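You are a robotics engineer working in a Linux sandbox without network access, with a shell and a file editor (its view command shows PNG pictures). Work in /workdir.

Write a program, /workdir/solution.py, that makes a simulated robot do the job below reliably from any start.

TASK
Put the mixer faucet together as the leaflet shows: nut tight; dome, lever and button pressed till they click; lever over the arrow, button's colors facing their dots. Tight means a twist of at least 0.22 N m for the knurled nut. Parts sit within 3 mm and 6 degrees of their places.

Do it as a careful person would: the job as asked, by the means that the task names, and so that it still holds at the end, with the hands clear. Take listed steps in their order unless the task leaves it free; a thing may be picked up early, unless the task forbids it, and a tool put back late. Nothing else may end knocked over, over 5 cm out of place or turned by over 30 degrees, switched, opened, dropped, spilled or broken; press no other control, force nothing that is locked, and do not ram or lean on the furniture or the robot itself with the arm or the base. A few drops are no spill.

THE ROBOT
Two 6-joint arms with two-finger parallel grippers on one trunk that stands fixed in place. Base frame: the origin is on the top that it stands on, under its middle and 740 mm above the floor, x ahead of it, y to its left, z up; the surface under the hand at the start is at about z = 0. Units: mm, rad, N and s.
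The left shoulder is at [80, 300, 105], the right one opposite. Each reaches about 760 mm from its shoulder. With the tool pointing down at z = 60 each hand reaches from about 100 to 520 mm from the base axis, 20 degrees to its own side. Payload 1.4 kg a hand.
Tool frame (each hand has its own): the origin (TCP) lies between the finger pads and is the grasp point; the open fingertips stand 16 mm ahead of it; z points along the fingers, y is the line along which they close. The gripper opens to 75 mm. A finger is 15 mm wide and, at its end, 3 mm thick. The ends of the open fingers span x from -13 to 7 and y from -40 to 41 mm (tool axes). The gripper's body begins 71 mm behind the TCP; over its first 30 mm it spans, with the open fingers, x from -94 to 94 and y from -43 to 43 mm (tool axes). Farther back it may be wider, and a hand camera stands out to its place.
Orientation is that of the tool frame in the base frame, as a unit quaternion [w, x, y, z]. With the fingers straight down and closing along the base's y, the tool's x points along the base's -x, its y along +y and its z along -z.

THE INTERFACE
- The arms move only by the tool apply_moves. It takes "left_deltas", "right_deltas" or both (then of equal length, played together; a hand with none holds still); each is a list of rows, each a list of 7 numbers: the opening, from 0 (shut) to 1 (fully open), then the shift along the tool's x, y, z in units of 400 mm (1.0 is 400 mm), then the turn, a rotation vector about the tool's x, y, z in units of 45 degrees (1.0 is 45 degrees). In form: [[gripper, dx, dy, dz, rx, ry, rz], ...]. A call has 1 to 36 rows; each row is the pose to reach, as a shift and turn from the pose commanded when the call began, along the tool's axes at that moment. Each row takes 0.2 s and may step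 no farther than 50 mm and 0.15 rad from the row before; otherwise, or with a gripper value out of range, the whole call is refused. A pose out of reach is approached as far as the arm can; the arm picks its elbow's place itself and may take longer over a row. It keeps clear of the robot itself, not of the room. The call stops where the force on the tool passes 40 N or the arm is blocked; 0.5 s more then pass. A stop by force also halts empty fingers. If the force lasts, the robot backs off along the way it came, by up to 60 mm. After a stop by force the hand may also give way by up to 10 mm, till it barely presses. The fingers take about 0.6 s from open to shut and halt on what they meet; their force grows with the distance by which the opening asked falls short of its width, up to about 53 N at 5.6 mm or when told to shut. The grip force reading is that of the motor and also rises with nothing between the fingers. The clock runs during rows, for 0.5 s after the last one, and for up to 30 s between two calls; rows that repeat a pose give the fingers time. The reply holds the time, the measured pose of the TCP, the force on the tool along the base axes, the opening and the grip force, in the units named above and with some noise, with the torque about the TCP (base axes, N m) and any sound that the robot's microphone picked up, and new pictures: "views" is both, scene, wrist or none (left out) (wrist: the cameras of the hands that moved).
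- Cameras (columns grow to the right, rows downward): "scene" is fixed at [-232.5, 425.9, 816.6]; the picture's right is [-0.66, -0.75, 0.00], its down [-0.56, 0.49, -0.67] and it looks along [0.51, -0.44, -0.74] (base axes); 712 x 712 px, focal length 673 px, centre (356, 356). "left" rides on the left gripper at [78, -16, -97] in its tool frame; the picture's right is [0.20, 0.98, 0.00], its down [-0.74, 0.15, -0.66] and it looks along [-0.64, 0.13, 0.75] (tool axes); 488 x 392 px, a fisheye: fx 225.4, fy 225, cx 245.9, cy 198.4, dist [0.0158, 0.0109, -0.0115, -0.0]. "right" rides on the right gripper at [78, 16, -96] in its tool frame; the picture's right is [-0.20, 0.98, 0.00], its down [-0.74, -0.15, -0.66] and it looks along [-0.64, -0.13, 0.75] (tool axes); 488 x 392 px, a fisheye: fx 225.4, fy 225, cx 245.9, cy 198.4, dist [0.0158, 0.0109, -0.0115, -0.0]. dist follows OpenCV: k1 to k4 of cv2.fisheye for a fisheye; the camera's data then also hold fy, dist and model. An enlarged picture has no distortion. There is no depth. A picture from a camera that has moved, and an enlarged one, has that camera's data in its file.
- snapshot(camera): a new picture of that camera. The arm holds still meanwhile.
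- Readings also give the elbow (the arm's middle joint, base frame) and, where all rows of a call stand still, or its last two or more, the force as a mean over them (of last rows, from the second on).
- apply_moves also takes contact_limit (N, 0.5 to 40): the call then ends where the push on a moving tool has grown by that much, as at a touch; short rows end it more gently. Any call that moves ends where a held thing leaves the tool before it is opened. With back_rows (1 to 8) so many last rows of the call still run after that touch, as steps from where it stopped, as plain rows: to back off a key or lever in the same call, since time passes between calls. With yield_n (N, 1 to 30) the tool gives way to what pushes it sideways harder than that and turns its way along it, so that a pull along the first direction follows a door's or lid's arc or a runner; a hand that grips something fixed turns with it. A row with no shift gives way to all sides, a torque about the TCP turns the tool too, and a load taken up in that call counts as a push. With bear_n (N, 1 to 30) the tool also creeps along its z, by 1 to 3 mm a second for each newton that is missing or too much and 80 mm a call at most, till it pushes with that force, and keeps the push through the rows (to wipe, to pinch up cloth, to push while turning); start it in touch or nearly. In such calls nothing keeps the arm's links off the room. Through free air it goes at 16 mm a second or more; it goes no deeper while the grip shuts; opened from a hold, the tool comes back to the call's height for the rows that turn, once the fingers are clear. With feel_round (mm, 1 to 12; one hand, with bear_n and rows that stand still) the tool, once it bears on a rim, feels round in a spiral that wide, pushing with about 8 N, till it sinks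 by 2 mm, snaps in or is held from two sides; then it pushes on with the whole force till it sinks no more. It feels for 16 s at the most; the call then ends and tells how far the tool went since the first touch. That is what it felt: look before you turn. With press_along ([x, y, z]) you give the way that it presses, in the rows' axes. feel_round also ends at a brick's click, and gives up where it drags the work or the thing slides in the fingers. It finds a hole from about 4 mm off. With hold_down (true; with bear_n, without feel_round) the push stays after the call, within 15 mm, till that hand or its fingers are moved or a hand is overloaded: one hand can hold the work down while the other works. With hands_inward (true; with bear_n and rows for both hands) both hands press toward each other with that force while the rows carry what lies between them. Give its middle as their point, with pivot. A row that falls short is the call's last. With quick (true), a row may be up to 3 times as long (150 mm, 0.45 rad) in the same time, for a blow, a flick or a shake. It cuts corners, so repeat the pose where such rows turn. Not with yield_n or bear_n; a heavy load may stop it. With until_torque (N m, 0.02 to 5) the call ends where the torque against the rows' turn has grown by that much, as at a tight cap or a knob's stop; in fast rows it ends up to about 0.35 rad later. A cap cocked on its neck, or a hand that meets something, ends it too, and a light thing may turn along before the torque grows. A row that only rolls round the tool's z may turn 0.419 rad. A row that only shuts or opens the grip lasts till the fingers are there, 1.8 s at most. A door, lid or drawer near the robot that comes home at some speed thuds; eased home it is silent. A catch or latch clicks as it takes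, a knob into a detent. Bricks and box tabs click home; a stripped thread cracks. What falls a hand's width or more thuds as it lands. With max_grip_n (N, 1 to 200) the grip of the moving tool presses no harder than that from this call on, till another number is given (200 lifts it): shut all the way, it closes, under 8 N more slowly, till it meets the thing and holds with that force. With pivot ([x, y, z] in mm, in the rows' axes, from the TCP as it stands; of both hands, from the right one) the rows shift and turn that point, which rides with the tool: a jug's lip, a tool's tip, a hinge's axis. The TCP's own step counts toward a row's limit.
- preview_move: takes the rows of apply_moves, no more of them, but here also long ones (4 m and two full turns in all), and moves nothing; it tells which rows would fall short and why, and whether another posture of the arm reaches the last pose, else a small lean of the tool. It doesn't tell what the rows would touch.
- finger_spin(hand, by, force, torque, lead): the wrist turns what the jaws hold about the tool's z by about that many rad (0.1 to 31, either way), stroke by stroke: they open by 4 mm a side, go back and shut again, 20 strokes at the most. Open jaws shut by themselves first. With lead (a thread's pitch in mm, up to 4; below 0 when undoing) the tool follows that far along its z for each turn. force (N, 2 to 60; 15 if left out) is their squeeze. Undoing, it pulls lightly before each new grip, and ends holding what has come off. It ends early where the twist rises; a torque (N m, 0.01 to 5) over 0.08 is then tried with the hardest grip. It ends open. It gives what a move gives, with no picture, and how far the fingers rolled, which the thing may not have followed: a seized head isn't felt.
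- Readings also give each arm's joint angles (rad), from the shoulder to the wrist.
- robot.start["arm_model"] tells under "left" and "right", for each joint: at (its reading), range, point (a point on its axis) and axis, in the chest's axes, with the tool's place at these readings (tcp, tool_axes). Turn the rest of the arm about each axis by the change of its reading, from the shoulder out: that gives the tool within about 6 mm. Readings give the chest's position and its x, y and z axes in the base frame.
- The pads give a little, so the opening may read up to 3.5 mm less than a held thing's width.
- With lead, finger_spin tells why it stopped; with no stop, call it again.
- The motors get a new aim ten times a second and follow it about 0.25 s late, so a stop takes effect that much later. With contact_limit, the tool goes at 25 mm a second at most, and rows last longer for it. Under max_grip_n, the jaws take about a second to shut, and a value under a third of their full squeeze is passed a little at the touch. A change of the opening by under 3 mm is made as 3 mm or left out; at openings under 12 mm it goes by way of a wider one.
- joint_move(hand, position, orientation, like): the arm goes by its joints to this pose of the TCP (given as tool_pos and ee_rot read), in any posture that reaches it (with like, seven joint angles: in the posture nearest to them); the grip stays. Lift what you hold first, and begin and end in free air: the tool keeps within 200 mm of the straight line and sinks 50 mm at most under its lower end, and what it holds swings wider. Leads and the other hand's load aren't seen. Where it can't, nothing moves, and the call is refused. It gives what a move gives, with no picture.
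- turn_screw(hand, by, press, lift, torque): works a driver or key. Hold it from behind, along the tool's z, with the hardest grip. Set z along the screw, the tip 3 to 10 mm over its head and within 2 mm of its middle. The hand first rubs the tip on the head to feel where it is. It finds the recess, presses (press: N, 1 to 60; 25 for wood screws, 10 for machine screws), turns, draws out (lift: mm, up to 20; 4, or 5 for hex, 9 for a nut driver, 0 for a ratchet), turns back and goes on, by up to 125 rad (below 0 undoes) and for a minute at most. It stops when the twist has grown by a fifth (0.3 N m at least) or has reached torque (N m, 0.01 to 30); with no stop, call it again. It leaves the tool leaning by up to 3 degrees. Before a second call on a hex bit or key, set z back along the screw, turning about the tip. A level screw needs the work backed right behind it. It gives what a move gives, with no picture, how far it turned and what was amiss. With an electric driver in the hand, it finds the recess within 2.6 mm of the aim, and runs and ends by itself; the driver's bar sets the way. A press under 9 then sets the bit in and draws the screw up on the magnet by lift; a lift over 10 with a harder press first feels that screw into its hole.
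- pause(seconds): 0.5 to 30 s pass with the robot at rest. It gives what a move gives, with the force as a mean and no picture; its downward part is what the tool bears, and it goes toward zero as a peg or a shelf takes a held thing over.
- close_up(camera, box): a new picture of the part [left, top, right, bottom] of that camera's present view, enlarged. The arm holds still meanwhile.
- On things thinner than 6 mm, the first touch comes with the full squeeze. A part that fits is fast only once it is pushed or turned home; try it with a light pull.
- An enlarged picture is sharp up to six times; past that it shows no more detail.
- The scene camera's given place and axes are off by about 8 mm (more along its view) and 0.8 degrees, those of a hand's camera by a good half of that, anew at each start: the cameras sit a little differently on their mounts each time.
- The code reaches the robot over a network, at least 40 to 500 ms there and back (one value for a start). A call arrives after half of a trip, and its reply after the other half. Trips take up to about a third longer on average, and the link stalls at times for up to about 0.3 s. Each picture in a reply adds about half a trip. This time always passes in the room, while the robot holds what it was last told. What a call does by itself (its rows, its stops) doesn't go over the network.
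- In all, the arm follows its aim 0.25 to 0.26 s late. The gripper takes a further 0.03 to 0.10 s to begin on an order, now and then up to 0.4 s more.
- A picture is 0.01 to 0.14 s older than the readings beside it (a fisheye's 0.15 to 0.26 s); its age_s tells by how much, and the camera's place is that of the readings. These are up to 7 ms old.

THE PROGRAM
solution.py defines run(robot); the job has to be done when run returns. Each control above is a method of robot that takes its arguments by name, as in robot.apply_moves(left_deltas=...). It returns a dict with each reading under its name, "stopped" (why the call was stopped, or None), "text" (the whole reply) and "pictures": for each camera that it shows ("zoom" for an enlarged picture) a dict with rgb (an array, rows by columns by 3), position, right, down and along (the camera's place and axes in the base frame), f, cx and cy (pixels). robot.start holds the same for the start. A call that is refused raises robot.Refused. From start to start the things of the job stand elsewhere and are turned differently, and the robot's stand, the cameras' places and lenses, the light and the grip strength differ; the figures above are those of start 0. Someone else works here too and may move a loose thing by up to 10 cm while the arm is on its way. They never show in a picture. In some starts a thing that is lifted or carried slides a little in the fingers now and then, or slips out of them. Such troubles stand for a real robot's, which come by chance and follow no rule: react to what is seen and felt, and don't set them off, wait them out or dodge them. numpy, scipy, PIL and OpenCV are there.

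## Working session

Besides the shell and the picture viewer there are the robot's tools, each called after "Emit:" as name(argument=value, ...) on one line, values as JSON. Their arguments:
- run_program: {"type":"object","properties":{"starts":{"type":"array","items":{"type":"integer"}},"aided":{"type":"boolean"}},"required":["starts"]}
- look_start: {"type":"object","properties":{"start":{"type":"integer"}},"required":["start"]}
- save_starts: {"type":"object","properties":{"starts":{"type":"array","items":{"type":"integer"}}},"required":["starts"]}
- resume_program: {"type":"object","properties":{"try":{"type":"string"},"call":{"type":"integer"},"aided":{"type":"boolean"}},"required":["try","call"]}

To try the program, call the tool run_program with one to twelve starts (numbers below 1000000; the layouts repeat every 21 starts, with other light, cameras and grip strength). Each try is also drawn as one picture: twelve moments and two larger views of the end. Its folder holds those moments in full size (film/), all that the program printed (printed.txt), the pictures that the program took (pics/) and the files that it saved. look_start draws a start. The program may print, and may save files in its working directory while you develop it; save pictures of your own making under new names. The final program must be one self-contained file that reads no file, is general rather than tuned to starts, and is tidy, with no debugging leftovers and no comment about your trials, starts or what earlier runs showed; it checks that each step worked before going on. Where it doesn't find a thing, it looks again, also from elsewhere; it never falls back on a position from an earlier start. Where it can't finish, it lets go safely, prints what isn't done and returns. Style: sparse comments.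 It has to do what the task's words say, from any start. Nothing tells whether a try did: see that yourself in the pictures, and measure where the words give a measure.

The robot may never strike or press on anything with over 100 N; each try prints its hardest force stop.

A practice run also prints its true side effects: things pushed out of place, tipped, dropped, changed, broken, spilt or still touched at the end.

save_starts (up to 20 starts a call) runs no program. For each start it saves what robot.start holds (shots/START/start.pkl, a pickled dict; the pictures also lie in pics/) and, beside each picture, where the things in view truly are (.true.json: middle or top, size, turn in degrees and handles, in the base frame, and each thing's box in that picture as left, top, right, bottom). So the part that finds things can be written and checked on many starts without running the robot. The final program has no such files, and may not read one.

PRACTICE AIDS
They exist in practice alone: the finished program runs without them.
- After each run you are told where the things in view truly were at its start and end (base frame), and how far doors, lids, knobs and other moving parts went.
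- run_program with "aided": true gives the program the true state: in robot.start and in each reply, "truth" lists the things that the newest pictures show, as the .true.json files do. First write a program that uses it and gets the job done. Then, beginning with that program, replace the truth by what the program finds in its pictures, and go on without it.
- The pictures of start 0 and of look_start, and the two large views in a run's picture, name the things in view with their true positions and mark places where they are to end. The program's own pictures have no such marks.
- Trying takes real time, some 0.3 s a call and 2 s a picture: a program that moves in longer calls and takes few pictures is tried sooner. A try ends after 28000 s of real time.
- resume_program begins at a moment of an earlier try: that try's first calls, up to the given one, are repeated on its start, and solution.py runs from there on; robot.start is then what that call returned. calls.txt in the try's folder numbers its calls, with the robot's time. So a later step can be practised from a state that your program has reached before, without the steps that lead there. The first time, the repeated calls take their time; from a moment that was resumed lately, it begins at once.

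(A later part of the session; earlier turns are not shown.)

```bash
cd /workdir; wc -l src/*; cat src/a_geometry.py src/b_shapes.py
```

```text
  275 src/a_geometry.py
  116 src/b_shapes.py
  333 src/c_vision.py
  272 src/d_arm.py
  263 src/e_cell.py
  546 src/f_job.py
 1805 total
"""Assembles the mixer faucet. Units: mm, rad, N. Poses are 4x4 matrices."""
import contextlib
import itertools
import re

import cv2
import numpy as np
from scipy.optimize import least_squares
from scipy.spatial.transform import Rotation

rad = np.radians
norm = np.linalg.norm
inv = np.linalg.inv
UP = np.array([0.0, 0.0, 1.0])


class Trouble(Exception):
    """A step did not work."""


class NoView(Trouble):
    """No camera can be brought to see a place."""


class Missing(Exception):
    """A part is nowhere to be found."""


# ---------------------------------------------------------------- geometry

def pose(R, p):
    T = np.zeros(np.broadcast_shapes(np.shape(R)[:-2], np.shape(p)[:-1]) + (4, 4))
    T[..., :3, :3], T[..., :3, 3], T[..., 3, 3] = R, p, 1
    return T


def vector(*parts):
    return np.stack(np.broadcast_arrays(*parts), -1).astype(float)


def shift(x, y, z):
    return pose(np.eye(3), vector(x, y, z))


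def turn(x, y, z):
    v = vector(x, y, z)
    return pose(Rotation.from_rotvec(v.reshape(-1, 3)).as_matrix().reshape(v.shape + (3,)), 0)


def twist(x):
    return shift(*x[3:6]) @ turn(*x[:3])


def at(T, P):
    """Points moved by a pose, or by each of a stack of poses."""
    origin = T[..., :3, 3]
    return np.asarray(P) @ T[..., :3, :3].swapaxes(-1, -2) + (origin[..., None, :] if np.ndim(P) > 1 else origin)


def rotvec(T):
    return Rotation.from_matrix(T[..., :3, :3].reshape(-1, 3, 3)).as_rotvec().reshape(T.shape[:-2] + (3,))


def unit(v):
    return np.asarray(v, float) / np.maximum(norm(v, axis=-1, keepdims=True), 1e-12)


def wrap(a):
    return (a + np.pi) % (2 * np.pi) - np.pi


def heading(T):
    return np.arctan2(T[..., 1, 0], T[..., 0, 0])


def tilt(T):
    return np.arccos(np.clip(T[..., 2, 2], -1, 1))


def about(point, T):
    return shift(*point) @ T @ shift(*-np.asarray(point))


def level(T):
    return shift(T[0, 3], T[1, 3], 0) @ turn(0, 0, heading(T))


def raised(T, z):
    return shift(0, 0, z) @ T


def at_height(T, z):
    return raised(T, z - T[2, 3])


def between(A, B, step=30.0, angle=0.1):
    """Poses along the straight way from A to B, without A."""
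    D = inv(A) @ B
    v = rotvec(D)
    n = int(max(norm(D[:3, 3]) / step, norm(v) / angle)) + 1
    return A @ twist(np.outer(np.r_[v, D[:3, 3]], np.arange(1, n + 1) / n))


def leaning(azimuth, lean):
    """Tool axes with level jaws, the fingers leaning from straight down toward the azimuth."""
    return turn(0, 0, azimuth) @ turn(0, np.pi - lean, 0)


def fingertips(azimuth, lean, ahead, height):
    """Leaning tool poses with the fingertips' lowest corner at this height and this far ahead of the z axis."""
    return turn(0, 0, azimuth) @ shift(ahead, 0, height) @ leaning(0, lean) @ shift(-6 * np.sign(lean), 0, -16)


def circle(r, z, centre=(0, 0), step=2.0):
    a = np.linspace(0, 2 * np.pi, max(20, int(2 * np.pi * r / step)), endpoint=False)
    return (np.c_[centre[0] + r * np.cos(a), centre[1] + r * np.sin(a), z + 0 * a],
            np.c_[-np.sin(a), np.cos(a), 0 * a])


def segment(a, b, step=2.0):
    a, b = np.array(a, float), np.array(b, float)
    n = max(1, int(norm(b - a) / step))
    return a + (b - a) * ((np.arange(n) + 0.5) / n)[:, None], np.tile(unit(b - a), (n, 1))


def join(curves):
    curves = [(np.zeros((0, 3)), np.zeros((0, 3)))] + list(curves)
    return np.vstack([c[0] for c in curves]), np.vstack([c[1] for c in curves])


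class Lathe:
    """A turned solid. The outline runs up the outside and down the inside; rims index its sharp corners."""

    def __init__(self, outline, rims=(), frame=np.eye(4), step=2.0):
        self.outline, self.rims, self.frame, self.step = np.array(outline, float), rims, frame, step
        self.inward = inv(frame)
        self.circles = [circle(r, z, step=step) for r, z in self.outline]
        self.low = self.outline[:, 1].min() - 10
        width, height = ((self.outline.max(0) - [0, self.low] + 10) * 5).astype(int)
        solid = np.zeros((height, width), np.uint8)
        cv2.fillPoly(solid, [np.round((self.outline - [0, self.low]) * 5).astype(np.int32)], 1)
        inner = np.maximum(cv2.distanceTransform(solid, cv2.DIST_L2, 5) - 1, 0)
        self.field = (cv2.distanceTransform(1 - solid, cv2.DIST_L2, 5) - inner) / 5

    def distance(self, P):
        Q = at(self.inward, P)
        r, z = np.hypot(Q[..., 0], Q[..., 1]) * 5, (Q[..., 2] - self.low) * 5
        i, j = np.clip(z, 0, self.field.shape[0] - 1), np.minimum(r, self.field.shape[1] - 1)
        return self.field[(i + 0.5).astype(int), (j + 0.5).astype(int)] + np.hypot(z - i, r - j) / 5

    def edges(self, eye):
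        e = at(self.inward, eye)
        sides = np.roll(self.outline, -1, 0) - self.outline
        curves = []
        for i, ((r, z), (dr, dz), (P, t)) in enumerate(zip(self.outline, sides, self.circles)):
            if r > 0 and self.rims:
                out = P[:, :2] @ e[:2] / r - r
                before, after = (side[1] * out > side[0] * (e[2] - z) for side in (sides[i - 1], sides[i]))
                convex = sides[i - 1, 0] * dz > sides[i - 1, 1] * dr
                keep = before | after if i in self.rims else (before != after) & convex
                curves.append((P[keep], t[keep]))
            c = (r + (e[2] - z) * dr / dz) / max(np.hypot(e[0], e[1]), 1e-6) if dz > 0.5 else 1
            if abs(c) < 1:
                for a in np.arctan2(e[1], e[0]) + np.arccos(c) * np.array([1, -1]):
                    u = np.array([np.cos(a), np.sin(a)])
                    curves.append(segment([*(r * u), z], [*((r + dr) * u), z + dz], self.step))
        P, t = join(curves)
        return at(self.frame, P), t @ self.frame[:3, :3].T


class Box:
    def __init__(self, low, high, frame=np.eye(4), step=2.0):
        self.middle, self.half = np.add(high, low) / 2, np.subtract(high, low) / 2
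        self.inward = inv(frame)
        corners = [np.where([i & 1, i & 2, i & 4], high, low) for i in range(8)]
        P, t = join(segment(corners[i], corners[i | b], step) for i in range(8) for b in (1, 2, 4) if not i & b)
        self.lines = at(frame, P), t @ frame[:3, :3].T

    def distance(self, P):
        d = abs(at(self.inward, P) - self.middle) - self.half
        return norm(np.maximum(d, 0), axis=-1) + np.minimum(d.max(-1), 0)

    def edges(self, eye):
        return self.lines


class Bar(Box):
    """A box with rounded edges."""

    def __init__(self, low, high, rounding):
        super().__init__(np.add(low, rounding), np.subtract(high, rounding))
        self.rounding = rounding

    def distance(self, P):
        return super().distance(P) - self.rounding

    def edges(self, eye):
        P, t = (np.tile(part, (2, 1)) for part in self.lines)
        P = P + unit(np.cross(t, eye - P)) * np.repeat([1, -1], len(P) // 2)[:, None] * self.rounding
        outer = self.distance(P) > -0.01
        return P[outer], t[outer]


class Lines:
    """Edges with no solid behind them."""

    def __init__(self, *curves):
        self.lines = join(curves)

    def distance(self, P):
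        return np.full(P.shape[:-1], 1e3)

    def edges(self, eye):
        return self.lines


def rod(r, a, b):
    """A round bar between two points (x, z)."""
    way = np.subtract(b, a)
    return Lathe([(r, 0), (r, norm(way)), (0, norm(way)), (0, 0)], [], shift(a[0], 0, a[1]) @ turn(0, np.arctan2(*way), 0))


class Shape:
    """A solid made of pieces."""

    def __init__(self, *pieces):
        self.pieces, self.sketches = pieces, {}
        points = np.vstack([p.edges(eye)[0] for p in pieces for eye in np.r_[np.eye(3), -np.eye(3)] * 400])
        self.skin = points[np.unique(points // 7, axis=0, return_index=True)[1]]
        self.middle, self.half = (points.max(0) + points.min(0)) / 2, np.ptp(points, axis=0) / 2
        points = self.middle + self.half * np.random.default_rng(0).uniform(-1, 1, (3000, 3))
        self.flesh = points[self.distance(points, 1) < -0.7][:32]

    def distance(self, P, reach):
        """Signed distances; exact only within reach."""
        x, y, z = np.moveaxis(abs(P - self.middle) - self.half, -1, 0)
        d = np.maximum(np.maximum(x, y), z)
        near = d < reach
        if near.any():
            P = P[near]
            d[near] = np.min([piece.distance(P) for piece in self.pieces], axis=0)
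        return d

    def gap(self, T, points, radii):
        """The least distance from each set of balls to the shape in pose T, up to 30 mm."""
        inward, radii = inv(T), np.broadcast_to(radii, points.shape[-2])
        probes = points[..., ::6, :]
        near = ((abs(at(inward, probes) - self.middle) - self.half).max(-1) < 130).any(-1)
        gaps = np.full(near.shape, 30.0)
        if near.any():
            inward = np.broadcast_to(inward, near.shape + (4, 4))[near]
            gaps[near] = (self.distance(at(inward, points[near]), radii + 30) - radii).min(-1).clip(None, 30)
        return gaps

    def hides(self, P, eye):
        rays = P[:, None] + unit(eye - P)[:, None] * np.cumsum(np.linspace(0.5, 5, 45))[:, None]
        return self.distance(rays, 1).min(1) < -0.25

    def edges(self, eye):
        P, t = join(piece.edges(eye) for piece in self.pieces)
        seen = ~self.hides(P, eye)
        return P[seen], t[seen]

    def sketch(self, eyes, count):
        """For each eye, a few edge points and their directions."""
        ways = unit(eyes - self.middle)
        cells = np.round(np.arctan2(ways[:, 1], ways[:, 0]) / rad(15)) % 24 + 24 * np.round(np.arccos(ways[:, 2]) / rad(12))
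        cells, index = np.unique(cells, return_inverse=True)
        for cell in set(cells) - set(self.sketches):
            way = (turn(0, 0, rad(15) * (cell % 24)) @ turn(0, rad(12) * (cell // 24), 0))[:3, 2]
            edges = np.array(self.edges(self.middle + 250 * way), np.float32)
            self.sketches[cell] = edges[:, (np.arange(96) * 0.618034 % 1 * edges.shape[1]).astype(int)]
        return np.stack([self.sketches[cell][:, :count] for cell in cells], 1)[:, index]


# ---------------------------------------------------------------- the things
# The world frame is the block's: its origin lies on the table under the faucet, and the arrow points along -x.
# A part's origin is at its foot, and its lug, handle or tube points along -x.

SLAB, FLOOR = 33.0, 4.0
MARKS = np.array([[-20, 55, SLAB], [-20, -55, SLAB], [-45, 0, SLAB]])
ARROW = np.array([[-37, 12.9, SLAB], [-37, -12.9, SLAB], [-61, 0, SLAB]])
SLAB_CORNERS = np.array([[x, y, SLAB] for x in (-65, 65) for y in (-85, 85)])
BLOCK = Shape(Box([-65, -85, 0], [65, 85, SLAB], step=8),
              Lathe([(21.15, SLAB), (21.15, 108), (20, 119.5), (18.6, 121), (17.5, 118), (17.5, 85), (0, 85), (0, SLAB)], [0, 3]),
              Lines(*(circle(8.9, SLAB, mark, 1.5) for mark in MARKS[:2]), *(segment(ARROW[i - 1], ARROW[i], 1.5) for i in range(3))))

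FOOT = Shape(Lathe([(29, 0), (29, 6), (26.5, 10), (21.8, 10), (21.8, 0)], [0, 2, 3, 4]))
GLIDE = Shape(Lathe([(26.05, 0), (26.05, 2.5), (21.85, 2.5), (21.85, 0)], range(4)))
OUTLET = -130.5
SPOUT = Shape(Lathe([(26.5, 0), (26.5, 50), (21.8, 50), (21.8, 0)], range(4)),
              rod(9.45, (-28, 20.3), (-105, 82.7)), rod(9.45, (-105, 82.7), (-124, 94.7)),
              Lathe([(12, 71.7), (12, 77.5), (12.6, 77.5), (12.6, 102), (8.45, 106), (0, 106), (0, 71.7)], [0, 2, 3, 4],
                    shift(OUTLET, 0, 0)))
CARTRIDGE = Shape(Lathe([(17.45, 0), (17.45, 36.3), (11, 36.3), (11, 52.8), (9.5, 54.5), (0, 54.5), (0, 0)], range(4)),
                  Box([-4.4, -4.4, 54], [4.4, 4.4, 75.1]), Box([-21, -3.75, 27.6], [-17, 3.75, 35.3], step=0.8))
NUT = Shape(Lathe([(26.6, 0), (26.6, 20), (20.1, 20), (20.1, 26.9), (11.8, 26.9), (11.8, 15), (20, 15), (20, 0)], range(5)))
DOME = Shape(Lathe([(27, 0), (27, 8.5), (25.5, 12), (23.4, 15), (20, 17), (12.7, 18), (12.7, 15), (20.9, 6), (20.9, 0)], [0, 5, 8]))
LEVER = Shape(Lathe([(17, 1.3), (17, 28.4), (15.5, 30.5), (8.4, 30.5), (8.4, 23), (0, 23), (0, 1.3)], range(5)),
              Bar([-92, -7.85, 19.45], [-13, 7.85, 27.3], 2.5))
BUTTON = Shape(Lathe([(7.55, 0), (7.55, 11), (6.6, 12.45), (0, 12.45), (0, 0)], [0, 2], step=1))

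RIM = [Box([-85, -135, 0], [-81, 135, 10], step=6), Box([81, -135, 0], [85, 135, 10], step=6),
       Box([-85, -135, 0], [85, -131, 10], step=6), Box([-85, 131, 0], [85, 135, 10], step=6)]
RING_RESTS = [Box([-70, y - 2, FLOOR], [-14, y + 2, 13]) for y in (-12, 12, 76, 100)] + [Box([27, 80.5, FLOOR], [57, 93.5, 74])]
LEVER_REST = [Box([-53, -94.5, FLOOR], [-31, -86.5, 23])]
TRAYS = [Shape(*RIM, *RING_RESTS), Shape(*RIM, *LEVER_REST)]

LEAFLET_ZONE = Shape(Box([0, -340, -40], [150, 340, 310], shift(105, 0, 0) @ turn(0, rad(27), 0), step=30))
WALL = -555.0
TABLE = np.array([[-260, -550], [170, 550]])
MAST = Shape(Lathe([(60, 0), (60, 70), (40, 120), (40, 600), (0, 600), (0, 0)], [0, 3], step=30))
PLINTH = Shape(Lathe([(38, 0), (38, 50), (50, 60), (50, 100), (0, 100), (0, 0)], [0, 3], step=30),
               Box([-36, -100, 0], [36, 100, 20], step=30))
UPPER_ARM = Shape(Box([-38, -45, -35], [38, 45, 300], step=30))
FOREARM = Shape(Box([-45, -45, -40], [290, 45, 105], step=30))
HAND = Shape(Box([-100, -65, -260], [105, 65, 16], step=30))

# Colours as log(R / B) and log(G / sqrt(R B)), then how far each may stray.
PALE, BRASS, BLUE = (0.27, 0.02, 0.33, 0.2), (1.7, 0.35, 0.6, 0.3), (-1.1, -0.02, 0.42, 0.2)
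RED, SLATE = (1.0, -0.5, 0.8, 0.36), (-0.45, 0.04, 0.33, 0.2)

FALLEN = rad(55)
SPARES = (15, 7)  # how much wider than a part the fingers open: as a rule, and in tight places


class Thing:
    def __init__(self, name, shape, place=None):
        self.name, self.shape, self.pose = name, shape, place

    def points(self):
        return at(self.pose, self.shape.skin)

    def middle(self):
        return at(self.pose, self.shape.middle)

    def hides(self, P, eye):
        inward = inv(self.pose)
        return self.shape.hides(at(inward, P), at(inward, eye))


class Part(Thing):
    """Its foot meets the faucet at the height entry and ends at seat; the fingers let go of it higher by drop.

    Grips are heights of the fingertips over the foot, each with what speaks against it. Waists are where it is pinched when fallen.
    Rests are its rolls and pitches at rest, in degrees, the proper one first.
    A picture has to bear the part out with the score clear. A part that snaps on is pressed with the fingers span apart.
    """

    def __init__(self, name, shape, width, grips, entry, seat, clear, drop=0, keyed=False, span=None,
                 rests=((0, 0),), waists=(), colour=PALE):
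        super().__init__(name, shape)
        self.width, self.grips, self.grip_x, self.entry, self.seat, self.drop = width, grips, 0, entry, seat, drop
        self.clear, self.keyed, self.span, self.waists, self.colour = clear, keyed, span, waists, colour
        self.rests = [turn(rad(roll), 0, 0) @ turn(0, rad(pitch), 0) for roll, pitch in rests]
        self.snaps = span is not None
        self.last_seen, self.loose = None, self.snaps or shape is NUT
        self.opening, self.failed_grasps, self.leeway = width + SPARES[0], [], rad(3 if shape is BUTTON else 2)

    @property
    def fallen(self):
        return self.pose is not None and tilt(self.pose) > FALLEN

    def core(self, T):
        """Points of the part in this pose, near where it is gripped."""
        return at(T, self.shape.skin[abs(self.shape.skin[:, 0] - self.grip_x) < 85])

    def resting(self, x, y, yaw, floor, attitude):
        """Poses in which the part's lowest point lies on a floor."""
        return shift(x, y, floor - at(attitude, self.shape.skin)[..., 2].min(-1)) @ turn(0, 0, yaw) @ attitude

    def lose(self):
        if self.pose is not None:
            self.last_seen, self.pose = self.pose, None


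def kit():
    sideways = (85, 0), (-85, 0)
    any_side = (0, 0), (90, 0), (-90, 0), (0, 90), (0, -90)
    return [Part("foot ring", FOOT, 57, {0: 0}, 121, 33, 0.72, drop=12, rests=((0, 0), (180, 0)), waists=(2,)),
            Part("lower glide ring", GLIDE, 51, {-4: 0, -0.5: 0.6}, 121, 44.5, 0.76, drop=12),
            Part("spout", SPOUT, 52, {14: 0, 27: 0.6, 36: 1.2}, 121, 48, 0.6, keyed=True, rests=((0, -30), (0, 0), *sideways), waists=(25, 43)),
            Part("upper glide ring", GLIDE, 51, {-4: 0, -0.5: 0.6}, 121, 99, 0.76, drop=8),
            Part("cartridge", CARTRIDGE, 22, {41: 0}, 121, 85, 0.7, keyed=True, rests=any_side, waists=(45, 49), colour=BLUE),
            Part("nut", NUT, 53, {4: 0, 10: 0.6}, 124, 103.5, 0.65, drop=6, rests=((0, 0), (90, 0), (180, 0)), waists=(8, 14), colour=BRASS),
            Part("dome", DOME, 53, {2: 0, 6: 9}, 131, 124.5, 0.63, span=29, rests=((0, 0), (180, 0)), waists=(4,)),
            Part("lever", LEVER, 34, {7: 0}, 160, 143.5, 0.68, keyed=True, span=20, rests=((0, -15), (0, 0), *sideways, (177, 0)),
                 waists=(7, 12)),
            Part("button", BUTTON, 15, {8: 0}, 174, 167.5, 0.68, keyed=True, span=0, rests=any_side, waists=(5, 7.5), colour=RED)]
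```

```bash
cd /workdir; cat src/c_vision.py
```

```text
# ---------------------------------------------------------------- pictures

def camera_pose(picture):
    axes = np.c_[picture["right"], picture["down"], picture["along"]]
    return pose(Rotation.from_matrix(axes).as_matrix(), picture["position"])


class View:
    """An undistorted picture with its camera's pose."""

    def __init__(self, picture, camera):
        self.rgb, self.f, self.camera = picture["rgb"], picture["f"], camera
        self.centre = np.array([picture["cx"], picture["cy"]]) - 0.5
        gain = 110 / max(self.rgb.mean(), 30)
        self.smooth = cv2.GaussianBlur(10 * np.sqrt(self.rgb.astype(np.float32) * np.float32(gain) + 8), (0, 0), 1.0)
        self.free = np.ones(self.rgb.shape[:2], np.float32)
        self.edge_maps = {}

    @property
    def eye(self):
        return self.camera[:3, 3]

    def pixel(self, P):
        C = at(inv(self.camera), P)
        return C[..., :2] / np.maximum(C[..., 2:], 1e-3) * self.f + self.centre

    def zoom(self, point):
        """Pixels per mm."""
        return self.f / norm(point - self.eye)

    def slopes(self, P, pivot, ways):
        """How far the points' pixels move along these ways with a turn about the pivot and a shift."""
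        C = at(inv(self.camera), P)
        g = (np.c_[ways, -(ways * C[:, :2]).sum(1) / C[:, 2]] * self.f / C[:, 2:]) @ self.camera[:3, :3].T
        return np.c_[np.cross(P - pivot, g), g]

    def on_plane(self, uv, z):
        way = vector(*np.moveaxis((uv - self.centre) / self.f, -1, 0), 1) @ self.camera[:3, :3].T
        return self.eye + way * ((z - self.eye[2]) / np.minimum(way[..., 2], -1e-3))[..., None]

    def sample(self, image, uv, border=cv2.BORDER_REPLICATE):
        grid = np.clip(uv, -9, 9999).astype(np.float32).reshape(len(uv), -1, 2)
        values = cv2.remap(image, grid, None, cv2.INTER_LINEAR, borderMode=border)
        return values.reshape(uv.shape[:-1] + image.shape[2:])

    def colours(self, P):
        return self.sample(self.rgb, self.pixel(P)).astype(float)

    def likeness(self, colour):
        """How well each pixel has this colour."""
        r, g, b = np.moveaxis(np.log(cv2.GaussianBlur(self.rgb, (0, 0), 1.2) + np.float32(6)), -1, 0)
        return np.exp(-((r - b - colour[0]) / colour[2]) ** 4 - ((g - (r + b) / 2 - colour[1]) / colour[3]) ** 4) * self.free

    def share(self, likeness, P):
        return self.sample(likeness, self.pixel(P), cv2.BORDER_CONSTANT).mean(-1)

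    def shows(self, P):
        return self.sample(self.free, self.pixel(P), cv2.BORDER_CONSTANT) > 0.99

    def blank(self, P):
        """Leaves out the outline of these points."""
        cv2.fillConvexPoly(self.free, cv2.convexHull(np.clip(self.pixel(P), -20000, 20000).astype(np.int32)), 0)

    def outline(self, shape, T, screens):
        """The shape's edges that this view should show, and their share of all."""
        P, t = shape.edges(at(inv(T), self.eye))
        seen = np.ones(len(P), bool)
        for screen in screens:
            seen &= ~screen.hides(at(T, P), self.eye)
        seen &= self.shows(at(T, P))
        return P[seen], t[seen], seen.mean()

    def find_edges(self, P, t, reach):
        """Searches across each edge: gives its normals, offsets (px) and weights."""
        uv = self.pixel(P)
        way = unit(self.pixel(P + 0.01 * t) - uv)
        normal = np.c_[-way[:, 1], way[:, 0]]
        k = np.arange(-int(reach) - 2, int(reach) + 3)
        spots = uv[:, None] + normal[:, None] * k[:, None]
        profile = sum(self.sample(self.smooth, spots + s * way[:, None]) for s in (-2, 0, 2)) / 3
        g = norm(profile[:, 2:] - profile[:, :-2], axis=-1) / 2
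        a, b, c, k = g[:, :-2], g[:, 1:-1], g[:, 2:], k[2:-2]
        peak = (b >= a) & (b > c) & (b > 0.8)
        best = (peak * np.sqrt(b) * np.exp(-(k / reach) ** 2)).argmax(1)
        pick = np.arange(len(P)), best
        offset = k[best] + 0.5 * (a - c)[pick] / np.minimum((a - 2 * b + c)[pick], -1e-6)
        weight = peak[pick] * np.minimum(b[pick] / 3, 1)
        return normal, np.where(weight > 0, offset, 0), weight

    def edge_map(self, slack):
        """For eight directions, how clearly (in per cent) an edge runs that way within so many pixels."""
        if slack not in self.edge_maps:
            gx, gy = (cv2.Sobel(self.smooth, -1, *order, scale=1 / 8) for order in ((1, 0), (0, 1)))
            doubled = (gy * gy - gx * gx).sum(-1) - 2j * (gx * gy).sum(-1)
            strength = np.clip((np.sqrt(abs(doubled)) - 0.6) / 3, 0, 1) * self.free
            disc = cv2.getStructuringElement(cv2.MORPH_ELLIPSE, (2 * (slack // 2) + 1,) * 2)
            maps = np.array([cv2.GaussianBlur(cv2.dilate(np.float32(strength * np.cos(np.angle(doubled) / 2 - a) ** 12), disc),
                                              (0, 0), 0.3 + slack / 3) for a in np.arange(8) * np.pi / 8])
            maps = np.where(self.free > 0, maps - 0.7 * np.roll(maps, 4, 0), 0.1)
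            self.edge_maps[slack] = np.int8(np.rint(100 * np.pad(maps, ((0, 0), (1, 1), (1, 1)), constant_values=0.1)))
        return self.edge_maps[slack]

    def rate(self, shape, poses, slack, count=96):
        """How well the picture's edges bear out each pose, to within slack mm."""
        C = (inv(self.camera) @ poses).astype(np.float32)
        R, origin = C[:, :3, :3], C[:, None, :3, 3]
        P, t = shape.sketch(-(origin @ R)[:, 0], count) @ R.swapaxes(1, 2)
        P += origin
        flat = P[..., :2] / np.maximum(P[..., 2:], 1)
        way = t[..., :2] - flat * t[..., 2:]
        maps = self.edge_map(int(np.clip(slack * self.zoom(poses[len(poses) // 2, :3, 3]), 1, 24)))
        u, v = np.moveaxis(np.clip(flat * np.float32(self.f) + np.float32(self.centre + 1.5), 0, len(maps[0]) - 1).astype(int), -1, 0)
        return maps[np.rint(np.arctan2(way[..., 1], way[..., 0]) * np.float32(8 / np.pi)).astype(int) % 8, v, u].mean(1) / 100

    def solve(self, T, P, uv, firmness=0.0):
        """The pose, near T, that puts the points P on the pixels uv; also their misses."""
        x = np.zeros(6)
        prior = firmness * np.diag(1 / np.repeat([0.07, 15], 3) ** 2) + 1e-9 * np.eye(6)
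        for scale in (30, 10, 4, 2, 1, 0.7, 0.5, 0.5):
            W = at(T, P)
            miss = uv - self.pixel(W)
            J = np.vstack([self.slopes(W, W.mean(0), np.tile(axis, (len(P), 1))) for axis in np.eye(2)])
            w = np.tile(1 / (1 + (norm(miss, axis=1) / scale) ** 2), 2) if len(P) > 8 else np.ones(len(J))
            step = np.linalg.solve((J.T * w) @ J + prior, (J.T * w) @ miss.T.ravel() - prior @ x)
            x, T = x + step, about(W.mean(0), twist(step)) @ T
        return T, uv - self.pixel(at(T, P))


def fit(views, shape, T, doubt, reaches=(2, 1.5, 1, 0.7, 0.5), screens=()):
    """Draws a shape's edges onto those in the views. Doubt: how far off T's turns and shifts may be. Gives pose and score."""
    prior, moved = np.diag(10 / np.square(doubt)), np.zeros(6)
    for i, reach in enumerate(reaches):
        if i % 3 == 0:
            outlines = [(view, *view.outline(shape, T, screens)) for view in views]
            outlines = [(view, P, t) for view, P, t, share in outlines if len(P) > 12 and share > 0.15]
            if not outlines:
                return T, 0.0
        rows = []
        for view, P, t in outlines:
            pixels = max(reach * view.zoom(T[:3, 3]), 2)
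            normal, offset, weight = view.find_edges(at(T, P), t @ T[:3, :3].T, pixels)
            rows.append((view.slopes(at(T, P), T[:3, 3], normal), offset, weight, np.full(len(P), pixels)))
        J, offset, weight, pixels = map(np.concatenate, zip(*rows))
        step = np.zeros(6)
        for sharpness in (1, 2, 3):
            w = weight / (1 + ((offset - J @ step) * sharpness / pixels) ** 2) ** 2
            step = np.linalg.solve((J.T * w) @ J + prior, (J.T * w) @ offset - prior @ moved)
        moved, T = moved + step, about(T[:3, 3], twist(step)) @ T
    return T, float(np.mean(weight * np.exp(-2 * ((offset - J @ step) / pixels) ** 2)))


def refine(views, shape, guesses, doubt, slacks=(3, 1.5, 0.8), screens=()):
    """Searches round the guessed poses, ever more finely, and fits the best. Gives pose and score."""
    dice, poses = np.random.default_rng(0), np.reshape(guesses, (-1, 4, 4))
    for i, slack in enumerate(slacks):
        steps = twist((dice.normal(size=(3000, 6)) * doubt * 0.4 ** i).T)
        steps[:len(poses)] = np.eye(4)
        poses = poses[np.arange(3000) % len(poses)]
        pivots = shift(*at(poses, shape.middle).T)
        poses = pivots @ steps @ inv(pivots) @ poses
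        poses = poses[np.argsort(-sum(view.rate(shape, poses, slack) for view in views))[:40]]
    T, score = max((fit(views, shape, T, doubt, screens=screens) for T in poses[[0, 2, 6]]), key=lambda result: result[1])
    for *step, nearer in dice.normal(size=(16, 7)):
        nudge = shift(*4 * nearer * unit(views[-1].eye - T[:3, 3])) @ about(T[:3, 3], twist(np.minimum(doubt, [0.03] * 3 + [0.5] * 3) * step))
        other, better = fit(views, shape, nudge @ T, doubt, screens=screens)
        if better > score + 0.02 + 0.015 * norm((other - T)[:3, 3]):
            T, score = other, better
    return T, score


def spot_block(view):
    """The block's pose from its two dots and its arrow, or None."""
    hue, sat, val = cv2.split(cv2.cvtColor(cv2.GaussianBlur(view.rgb, (0, 0), 0.8), cv2.COLOR_RGB2HSV))
    hues = ((hue < 8) | (hue > 168), (hue > 100) & (hue < 132), (hue > 16) & (hue < 36))
    islands = [[], [], []]
    for colour, found in zip(hues, islands):
        for floor in (120, 170):
            _, _, stats, middles = cv2.connectedComponentsWithStats(np.uint8(colour & (sat > floor) & (val > 40)))
            for stat, uv in zip(stats[1:], middles[1:]):
                if stat[4] < 12:
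                    continue
                p, *near = view.on_plane(uv + [[0, 0], [1, 0], [0, 1]], SLAB)
                area = stat[4] * norm(np.cross(*(near - p)))
                if 100 < area < 600 and stat[4] > 0.3 * stat[2] * stat[3] and norm(p) < 800:
                    found.append((uv, p))
    best, least = None, 0.25
    for marks in itertools.product(*islands):
        red, blue, arrow = (complex(*p[:2]) for _, p in marks)
        scale = (red - blue) / complex(*(MARKS[0] - MARKS[1])[:2])
        miss = abs(arrow - (red + blue) / 2 - scale * (MARKS[2, 0] - MARKS[0, 0])) / 60 + abs(abs(scale) - 1) / 2
        if miss < least:
            origin = (red + blue) / 2 - scale * MARKS[0, 0]
            best, least = (shift(origin.real, origin.imag, 0) @ turn(0, 0, np.angle(scale)), marks), miss
    return None if best is None else view.solve(best[0], MARKS, np.array([uv for uv, _ in best[1]]), 1.0)[0]


class Granite:
    """A map of the block's speckled top, made from this run's pictures; it gives the block's pose exactly."""
    SCALE = 2.5
    GRID = np.stack(np.meshgrid(np.arange(-80, 80, 1 / SCALE), np.arange(-100, 100, 1 / SCALE), [SLAB],
                                indexing="ij"), -1)[:, :, 0]

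    def __init__(self, views, poses):
        self.map, self.known = self.flatten(views[0], poses[0])
        pairs = [self.pairs(v, T, 24) for v, T in zip(views, poses)]
        usable = [(v, T, p) for v, T, p in zip(views, poses, pairs) if len(p[0]) > 25]
        if len(usable) < 4:
            raise Trouble("the block is not seen well enough")
        dots = np.median([[self.dot(v, v.solve(T, *p)[0], mark) for mark in MARKS[:2]] for v, T, p in usable], 0)

        def warp(P, h):
            """Takes skew and perspective out of the map, and keeps the dots in their places."""
            z, (red, blue), marks = (Q[:, 0] + 1j * Q[:, 1] for Q in (P, dots, MARKS))
            z, red, blue = ((w + complex(*h[:2]) * w.conj()) / (1 + (h[2] * w.real + h[3] * w.imag) / 50) for w in (z, red, blue))
            z = marks[0] + (z - red) * (marks[1] - marks[0]) / (blue - red)
            return vector(z.real, z.imag, SLAB)

        h = least_squares(lambda h: np.concatenate([v.solve(T, warp(P, h), uv)[1].ravel() for v, T, (P, uv) in usable]),
                          np.zeros(4), loss="soft_l1", f_scale=0.3, max_nfev=12).x
        flats = [self.flatten(v, v.solve(T, warp(P, h), uv)[0]) for v, T, (P, uv) in usable]
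        self.known = np.sum([ok for _, ok in flats], 0) > 0
        self.map = np.ma.median(np.ma.array([f for f, _ in flats], mask=[~ok for _, ok in flats]), 0).filled(0).astype(np.float32)

    def dot(self, view, T, mark):
        colour = view.colours(at(T, self.GRID))
        away = norm(self.GRID - mark, axis=-1)
        tint = colour[..., 0] - colour[..., 2]
        inner, outer = np.median(tint[away < 5]), np.median(tint[(away > 11) & (away < 14)])
        return self.GRID[((tint - outer) / (inner - outer) > 0.5) & (away < 12)].mean(0)

    def flatten(self, view, T):
        way = unit(at(inv(T), view.eye) - self.GRID)
        along = np.clip(-(self.GRID * way)[..., :2].sum(-1) / np.maximum((way[..., :2] ** 2).sum(-1), 1e-6), 0, 95 / way[..., 2])
        clear = norm((self.GRID + along[..., None] * way)[..., :2], axis=-1) > 24
        ok = clear & view.shows(at(T, self.GRID)) & (abs(self.GRID[..., :2]) < [63, 83]).all(-1)
        flat = view.sample(view.rgb.astype(np.float32).mean(-1), view.pixel(at(T, self.GRID)))
        mean = cv2.GaussianBlur(flat, (0, 0), 8)
        return (flat - mean) / (mean + 10), ok

    def pairs(self, view, T, reach, half=13):
        """Map points and the pixels at which the view shows them."""
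        flat, ok = self.flatten(view, T)
        usable = cv2.erode(np.uint8(ok & self.known), np.ones((2 * half + 1,) * 2, np.uint8))
        edge, points, moved = half + reach, [], []
        for i, j in itertools.product(*(range(edge, n - edge, 18) for n in flat.shape)):
            if not usable[i, j]:
                continue
            c = cv2.matchTemplate(flat[i - edge:i + edge + 1, j - edge:j + edge + 1],
                                  self.map[i - half:i + half + 1, j - half:j + half + 1], cv2.TM_CCOEFF_NORMED)
            a, b = np.unravel_index(c.argmax(), c.shape)
            if c[a, b] > 0.65 and 0 < min(a, b) and max(a, b) < 2 * reach:
                fine = [0.5 * (u - w) / min(u - 2 * v + w, -1e-6) for u, v, w in (c[a - 1:a + 2, b], c[a, b - 1:b + 2])]
                points.append(self.GRID[i, j])
                moved.append(self.GRID[i, j] + np.r_[np.add([a, b], fine) - reach, 0] / self.SCALE)
        return np.reshape(points, (-1, 3)), view.pixel(at(T, np.reshape(moved, (-1, 3))))

    def track(self, view, T=np.eye(4)):
        """The block's pose, or None."""
        for reach in (28, 6):
            P, uv = self.pairs(view, T, reach)
            if len(P) < 20:
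                return None
            T, miss = view.solve(T, P, uv)
        good = P[norm(miss, axis=1) < 0.7]
        return T if len(good) >= 20 and np.linalg.eigvalsh(np.cov(good[:, :2].T))[0] > 40 else None


def button_turn(views, T):
    """The button's pose, turned so that its red half lies toward its +y."""
    angles = rad(np.arange(0, 360, 3))
    spots = np.concatenate([vector(r * np.cos(angles), r * np.sin(angles), 12.45) for r in (3, 4, 5)])
    for _ in range(2):
        colours = np.mean([view.colours(at(T, spots)) for view in views], 0)
        tint = (colours[:, 0] - colours[:, 2]) / (colours[:, 0] + colours[:, 2] + 20)
        red = np.clip((tint - np.mean(np.percentile(tint, [20, 80]))) * 8, -1, 1) @ spots
        T = T @ turn(0, 0, np.arctan2(red[1], red[0]) - np.pi / 2)
    return T


def lug_turn(view, T):
    """The cartridge's pose, turned so that its white lug and its square stem fit the picture."""
    poses = T @ turn(0, 0, rad(np.arange(0, 360, 3)))
    lug = at(poses, vector(-19.5, [-2, 0, 2], 35.4))
    hidden = CARTRIDGE.hides(at(inv(T), lug[:, 1]) + 1.5 * UP, at(inv(T), view.eye))
    white = np.where(hidden, 0.4, view.share(view.likeness(PALE), lug))
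    return poses[np.argmax(view.rate(CARTRIDGE, poses, 0.8) + 0.3 * white)]


def sightings(view, part, known, dice):
    """The likeliest places of a loose part in a view: for each a rating and some poses."""
    like = view.likeness(part.colour)
    scale = view.zoom(view.on_plane(np.full(2, len(like) / 2), 0))
    like *= np.clip(3.5 - 5 * cv2.blur(like, (int(90 * scale) | 1,) * 2), 0, 1)
    for thing in known:
        for uv in view.pixel(at(thing.pose, np.r_[thing.shape.skin, thing.shape.flesh])).clip(-99, 999):
            cv2.circle(like, uv.astype(int).tolist(), int(6 * scale), 0, -1)
    uv = np.argwhere(cv2.erode(like, np.ones((3, 3))) > 0.5)[:, ::-1]
    spots = view.on_plane(uv, 20)
    uv = uv[((spots[:, :2] > TABLE[0]) & (spots[:, :2] < TABLE[1])).all(1) & (norm(spots - view.eye, axis=1) < 520)]
    if len(uv) < 10:
        return []
    n, likely = min(30000, len(uv) * (2 + 10 * part.keyed)), []
    for rest in part.rests:
        poses = part.resting(0, 0, dice.uniform(0, 2 * np.pi, n), FLOOR, rest)
        anchors = at(poses, dice.choice(part.shape.flesh, (n, 1)))[:, 0]
        poses = shift(*(view.on_plane(dice.choice(uv, n), anchors[:, 2]) - anchors).T) @ poses
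        rating = view.rate(part.shape, poses, 5, 24) + 0.3 * view.share(like, at(poses, part.shape.flesh[:10]))
        likely.append(poses[np.argsort(-rating)[:500]])
    poses = np.concatenate(likely)
    share = view.share(like, at(poses, part.shape.flesh))
    rating = (view.rate(part.shape, poses, 4) + 0.3 * share) * (share > 0.12)
    middles, found = at(poses, part.shape.middle), []
    while len(found) < 3 and rating.max() > 0.4:
        rivals = rating * (norm(middles - middles[rating.argmax()], axis=1) < 25)
        found.append((rating.max(), poses[np.argsort(-rivals)[:min(12, np.count_nonzero(rivals))]]))
        rating = rating - rivals
    return found


def spot_trays(views):
    grid = np.stack(np.meshgrid(*map(np.arange, *TABLE, (5, 5)), [FLOOR]), -1).reshape(-1, 3)
    votes = sum((view.share(view.likeness(SLATE), grid[:, None]) - 0.4) * view.shows(grid) for view in views)
    trays = []
    for side, shape in zip((1, -1), TRAYS):
        blue = grid[(votes > 0) & (side * grid[:, 1] > 0)]
        if len(blue) > 600:
            way = np.linalg.eigh(np.cov(blue[:, :2].T))[1][:, 0]
            guess = shift(*blue.mean(0)[:2], 0) @ turn(0, 0, np.arctan(way[1] / way[0]))
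            T, _ = refine(views, shape, guess, [0.001, 0.001, 0.1, 12, 12, 0.2], (16, 8, 4))
            trays.append(Thing("tray", shape, T))
    return trays
```

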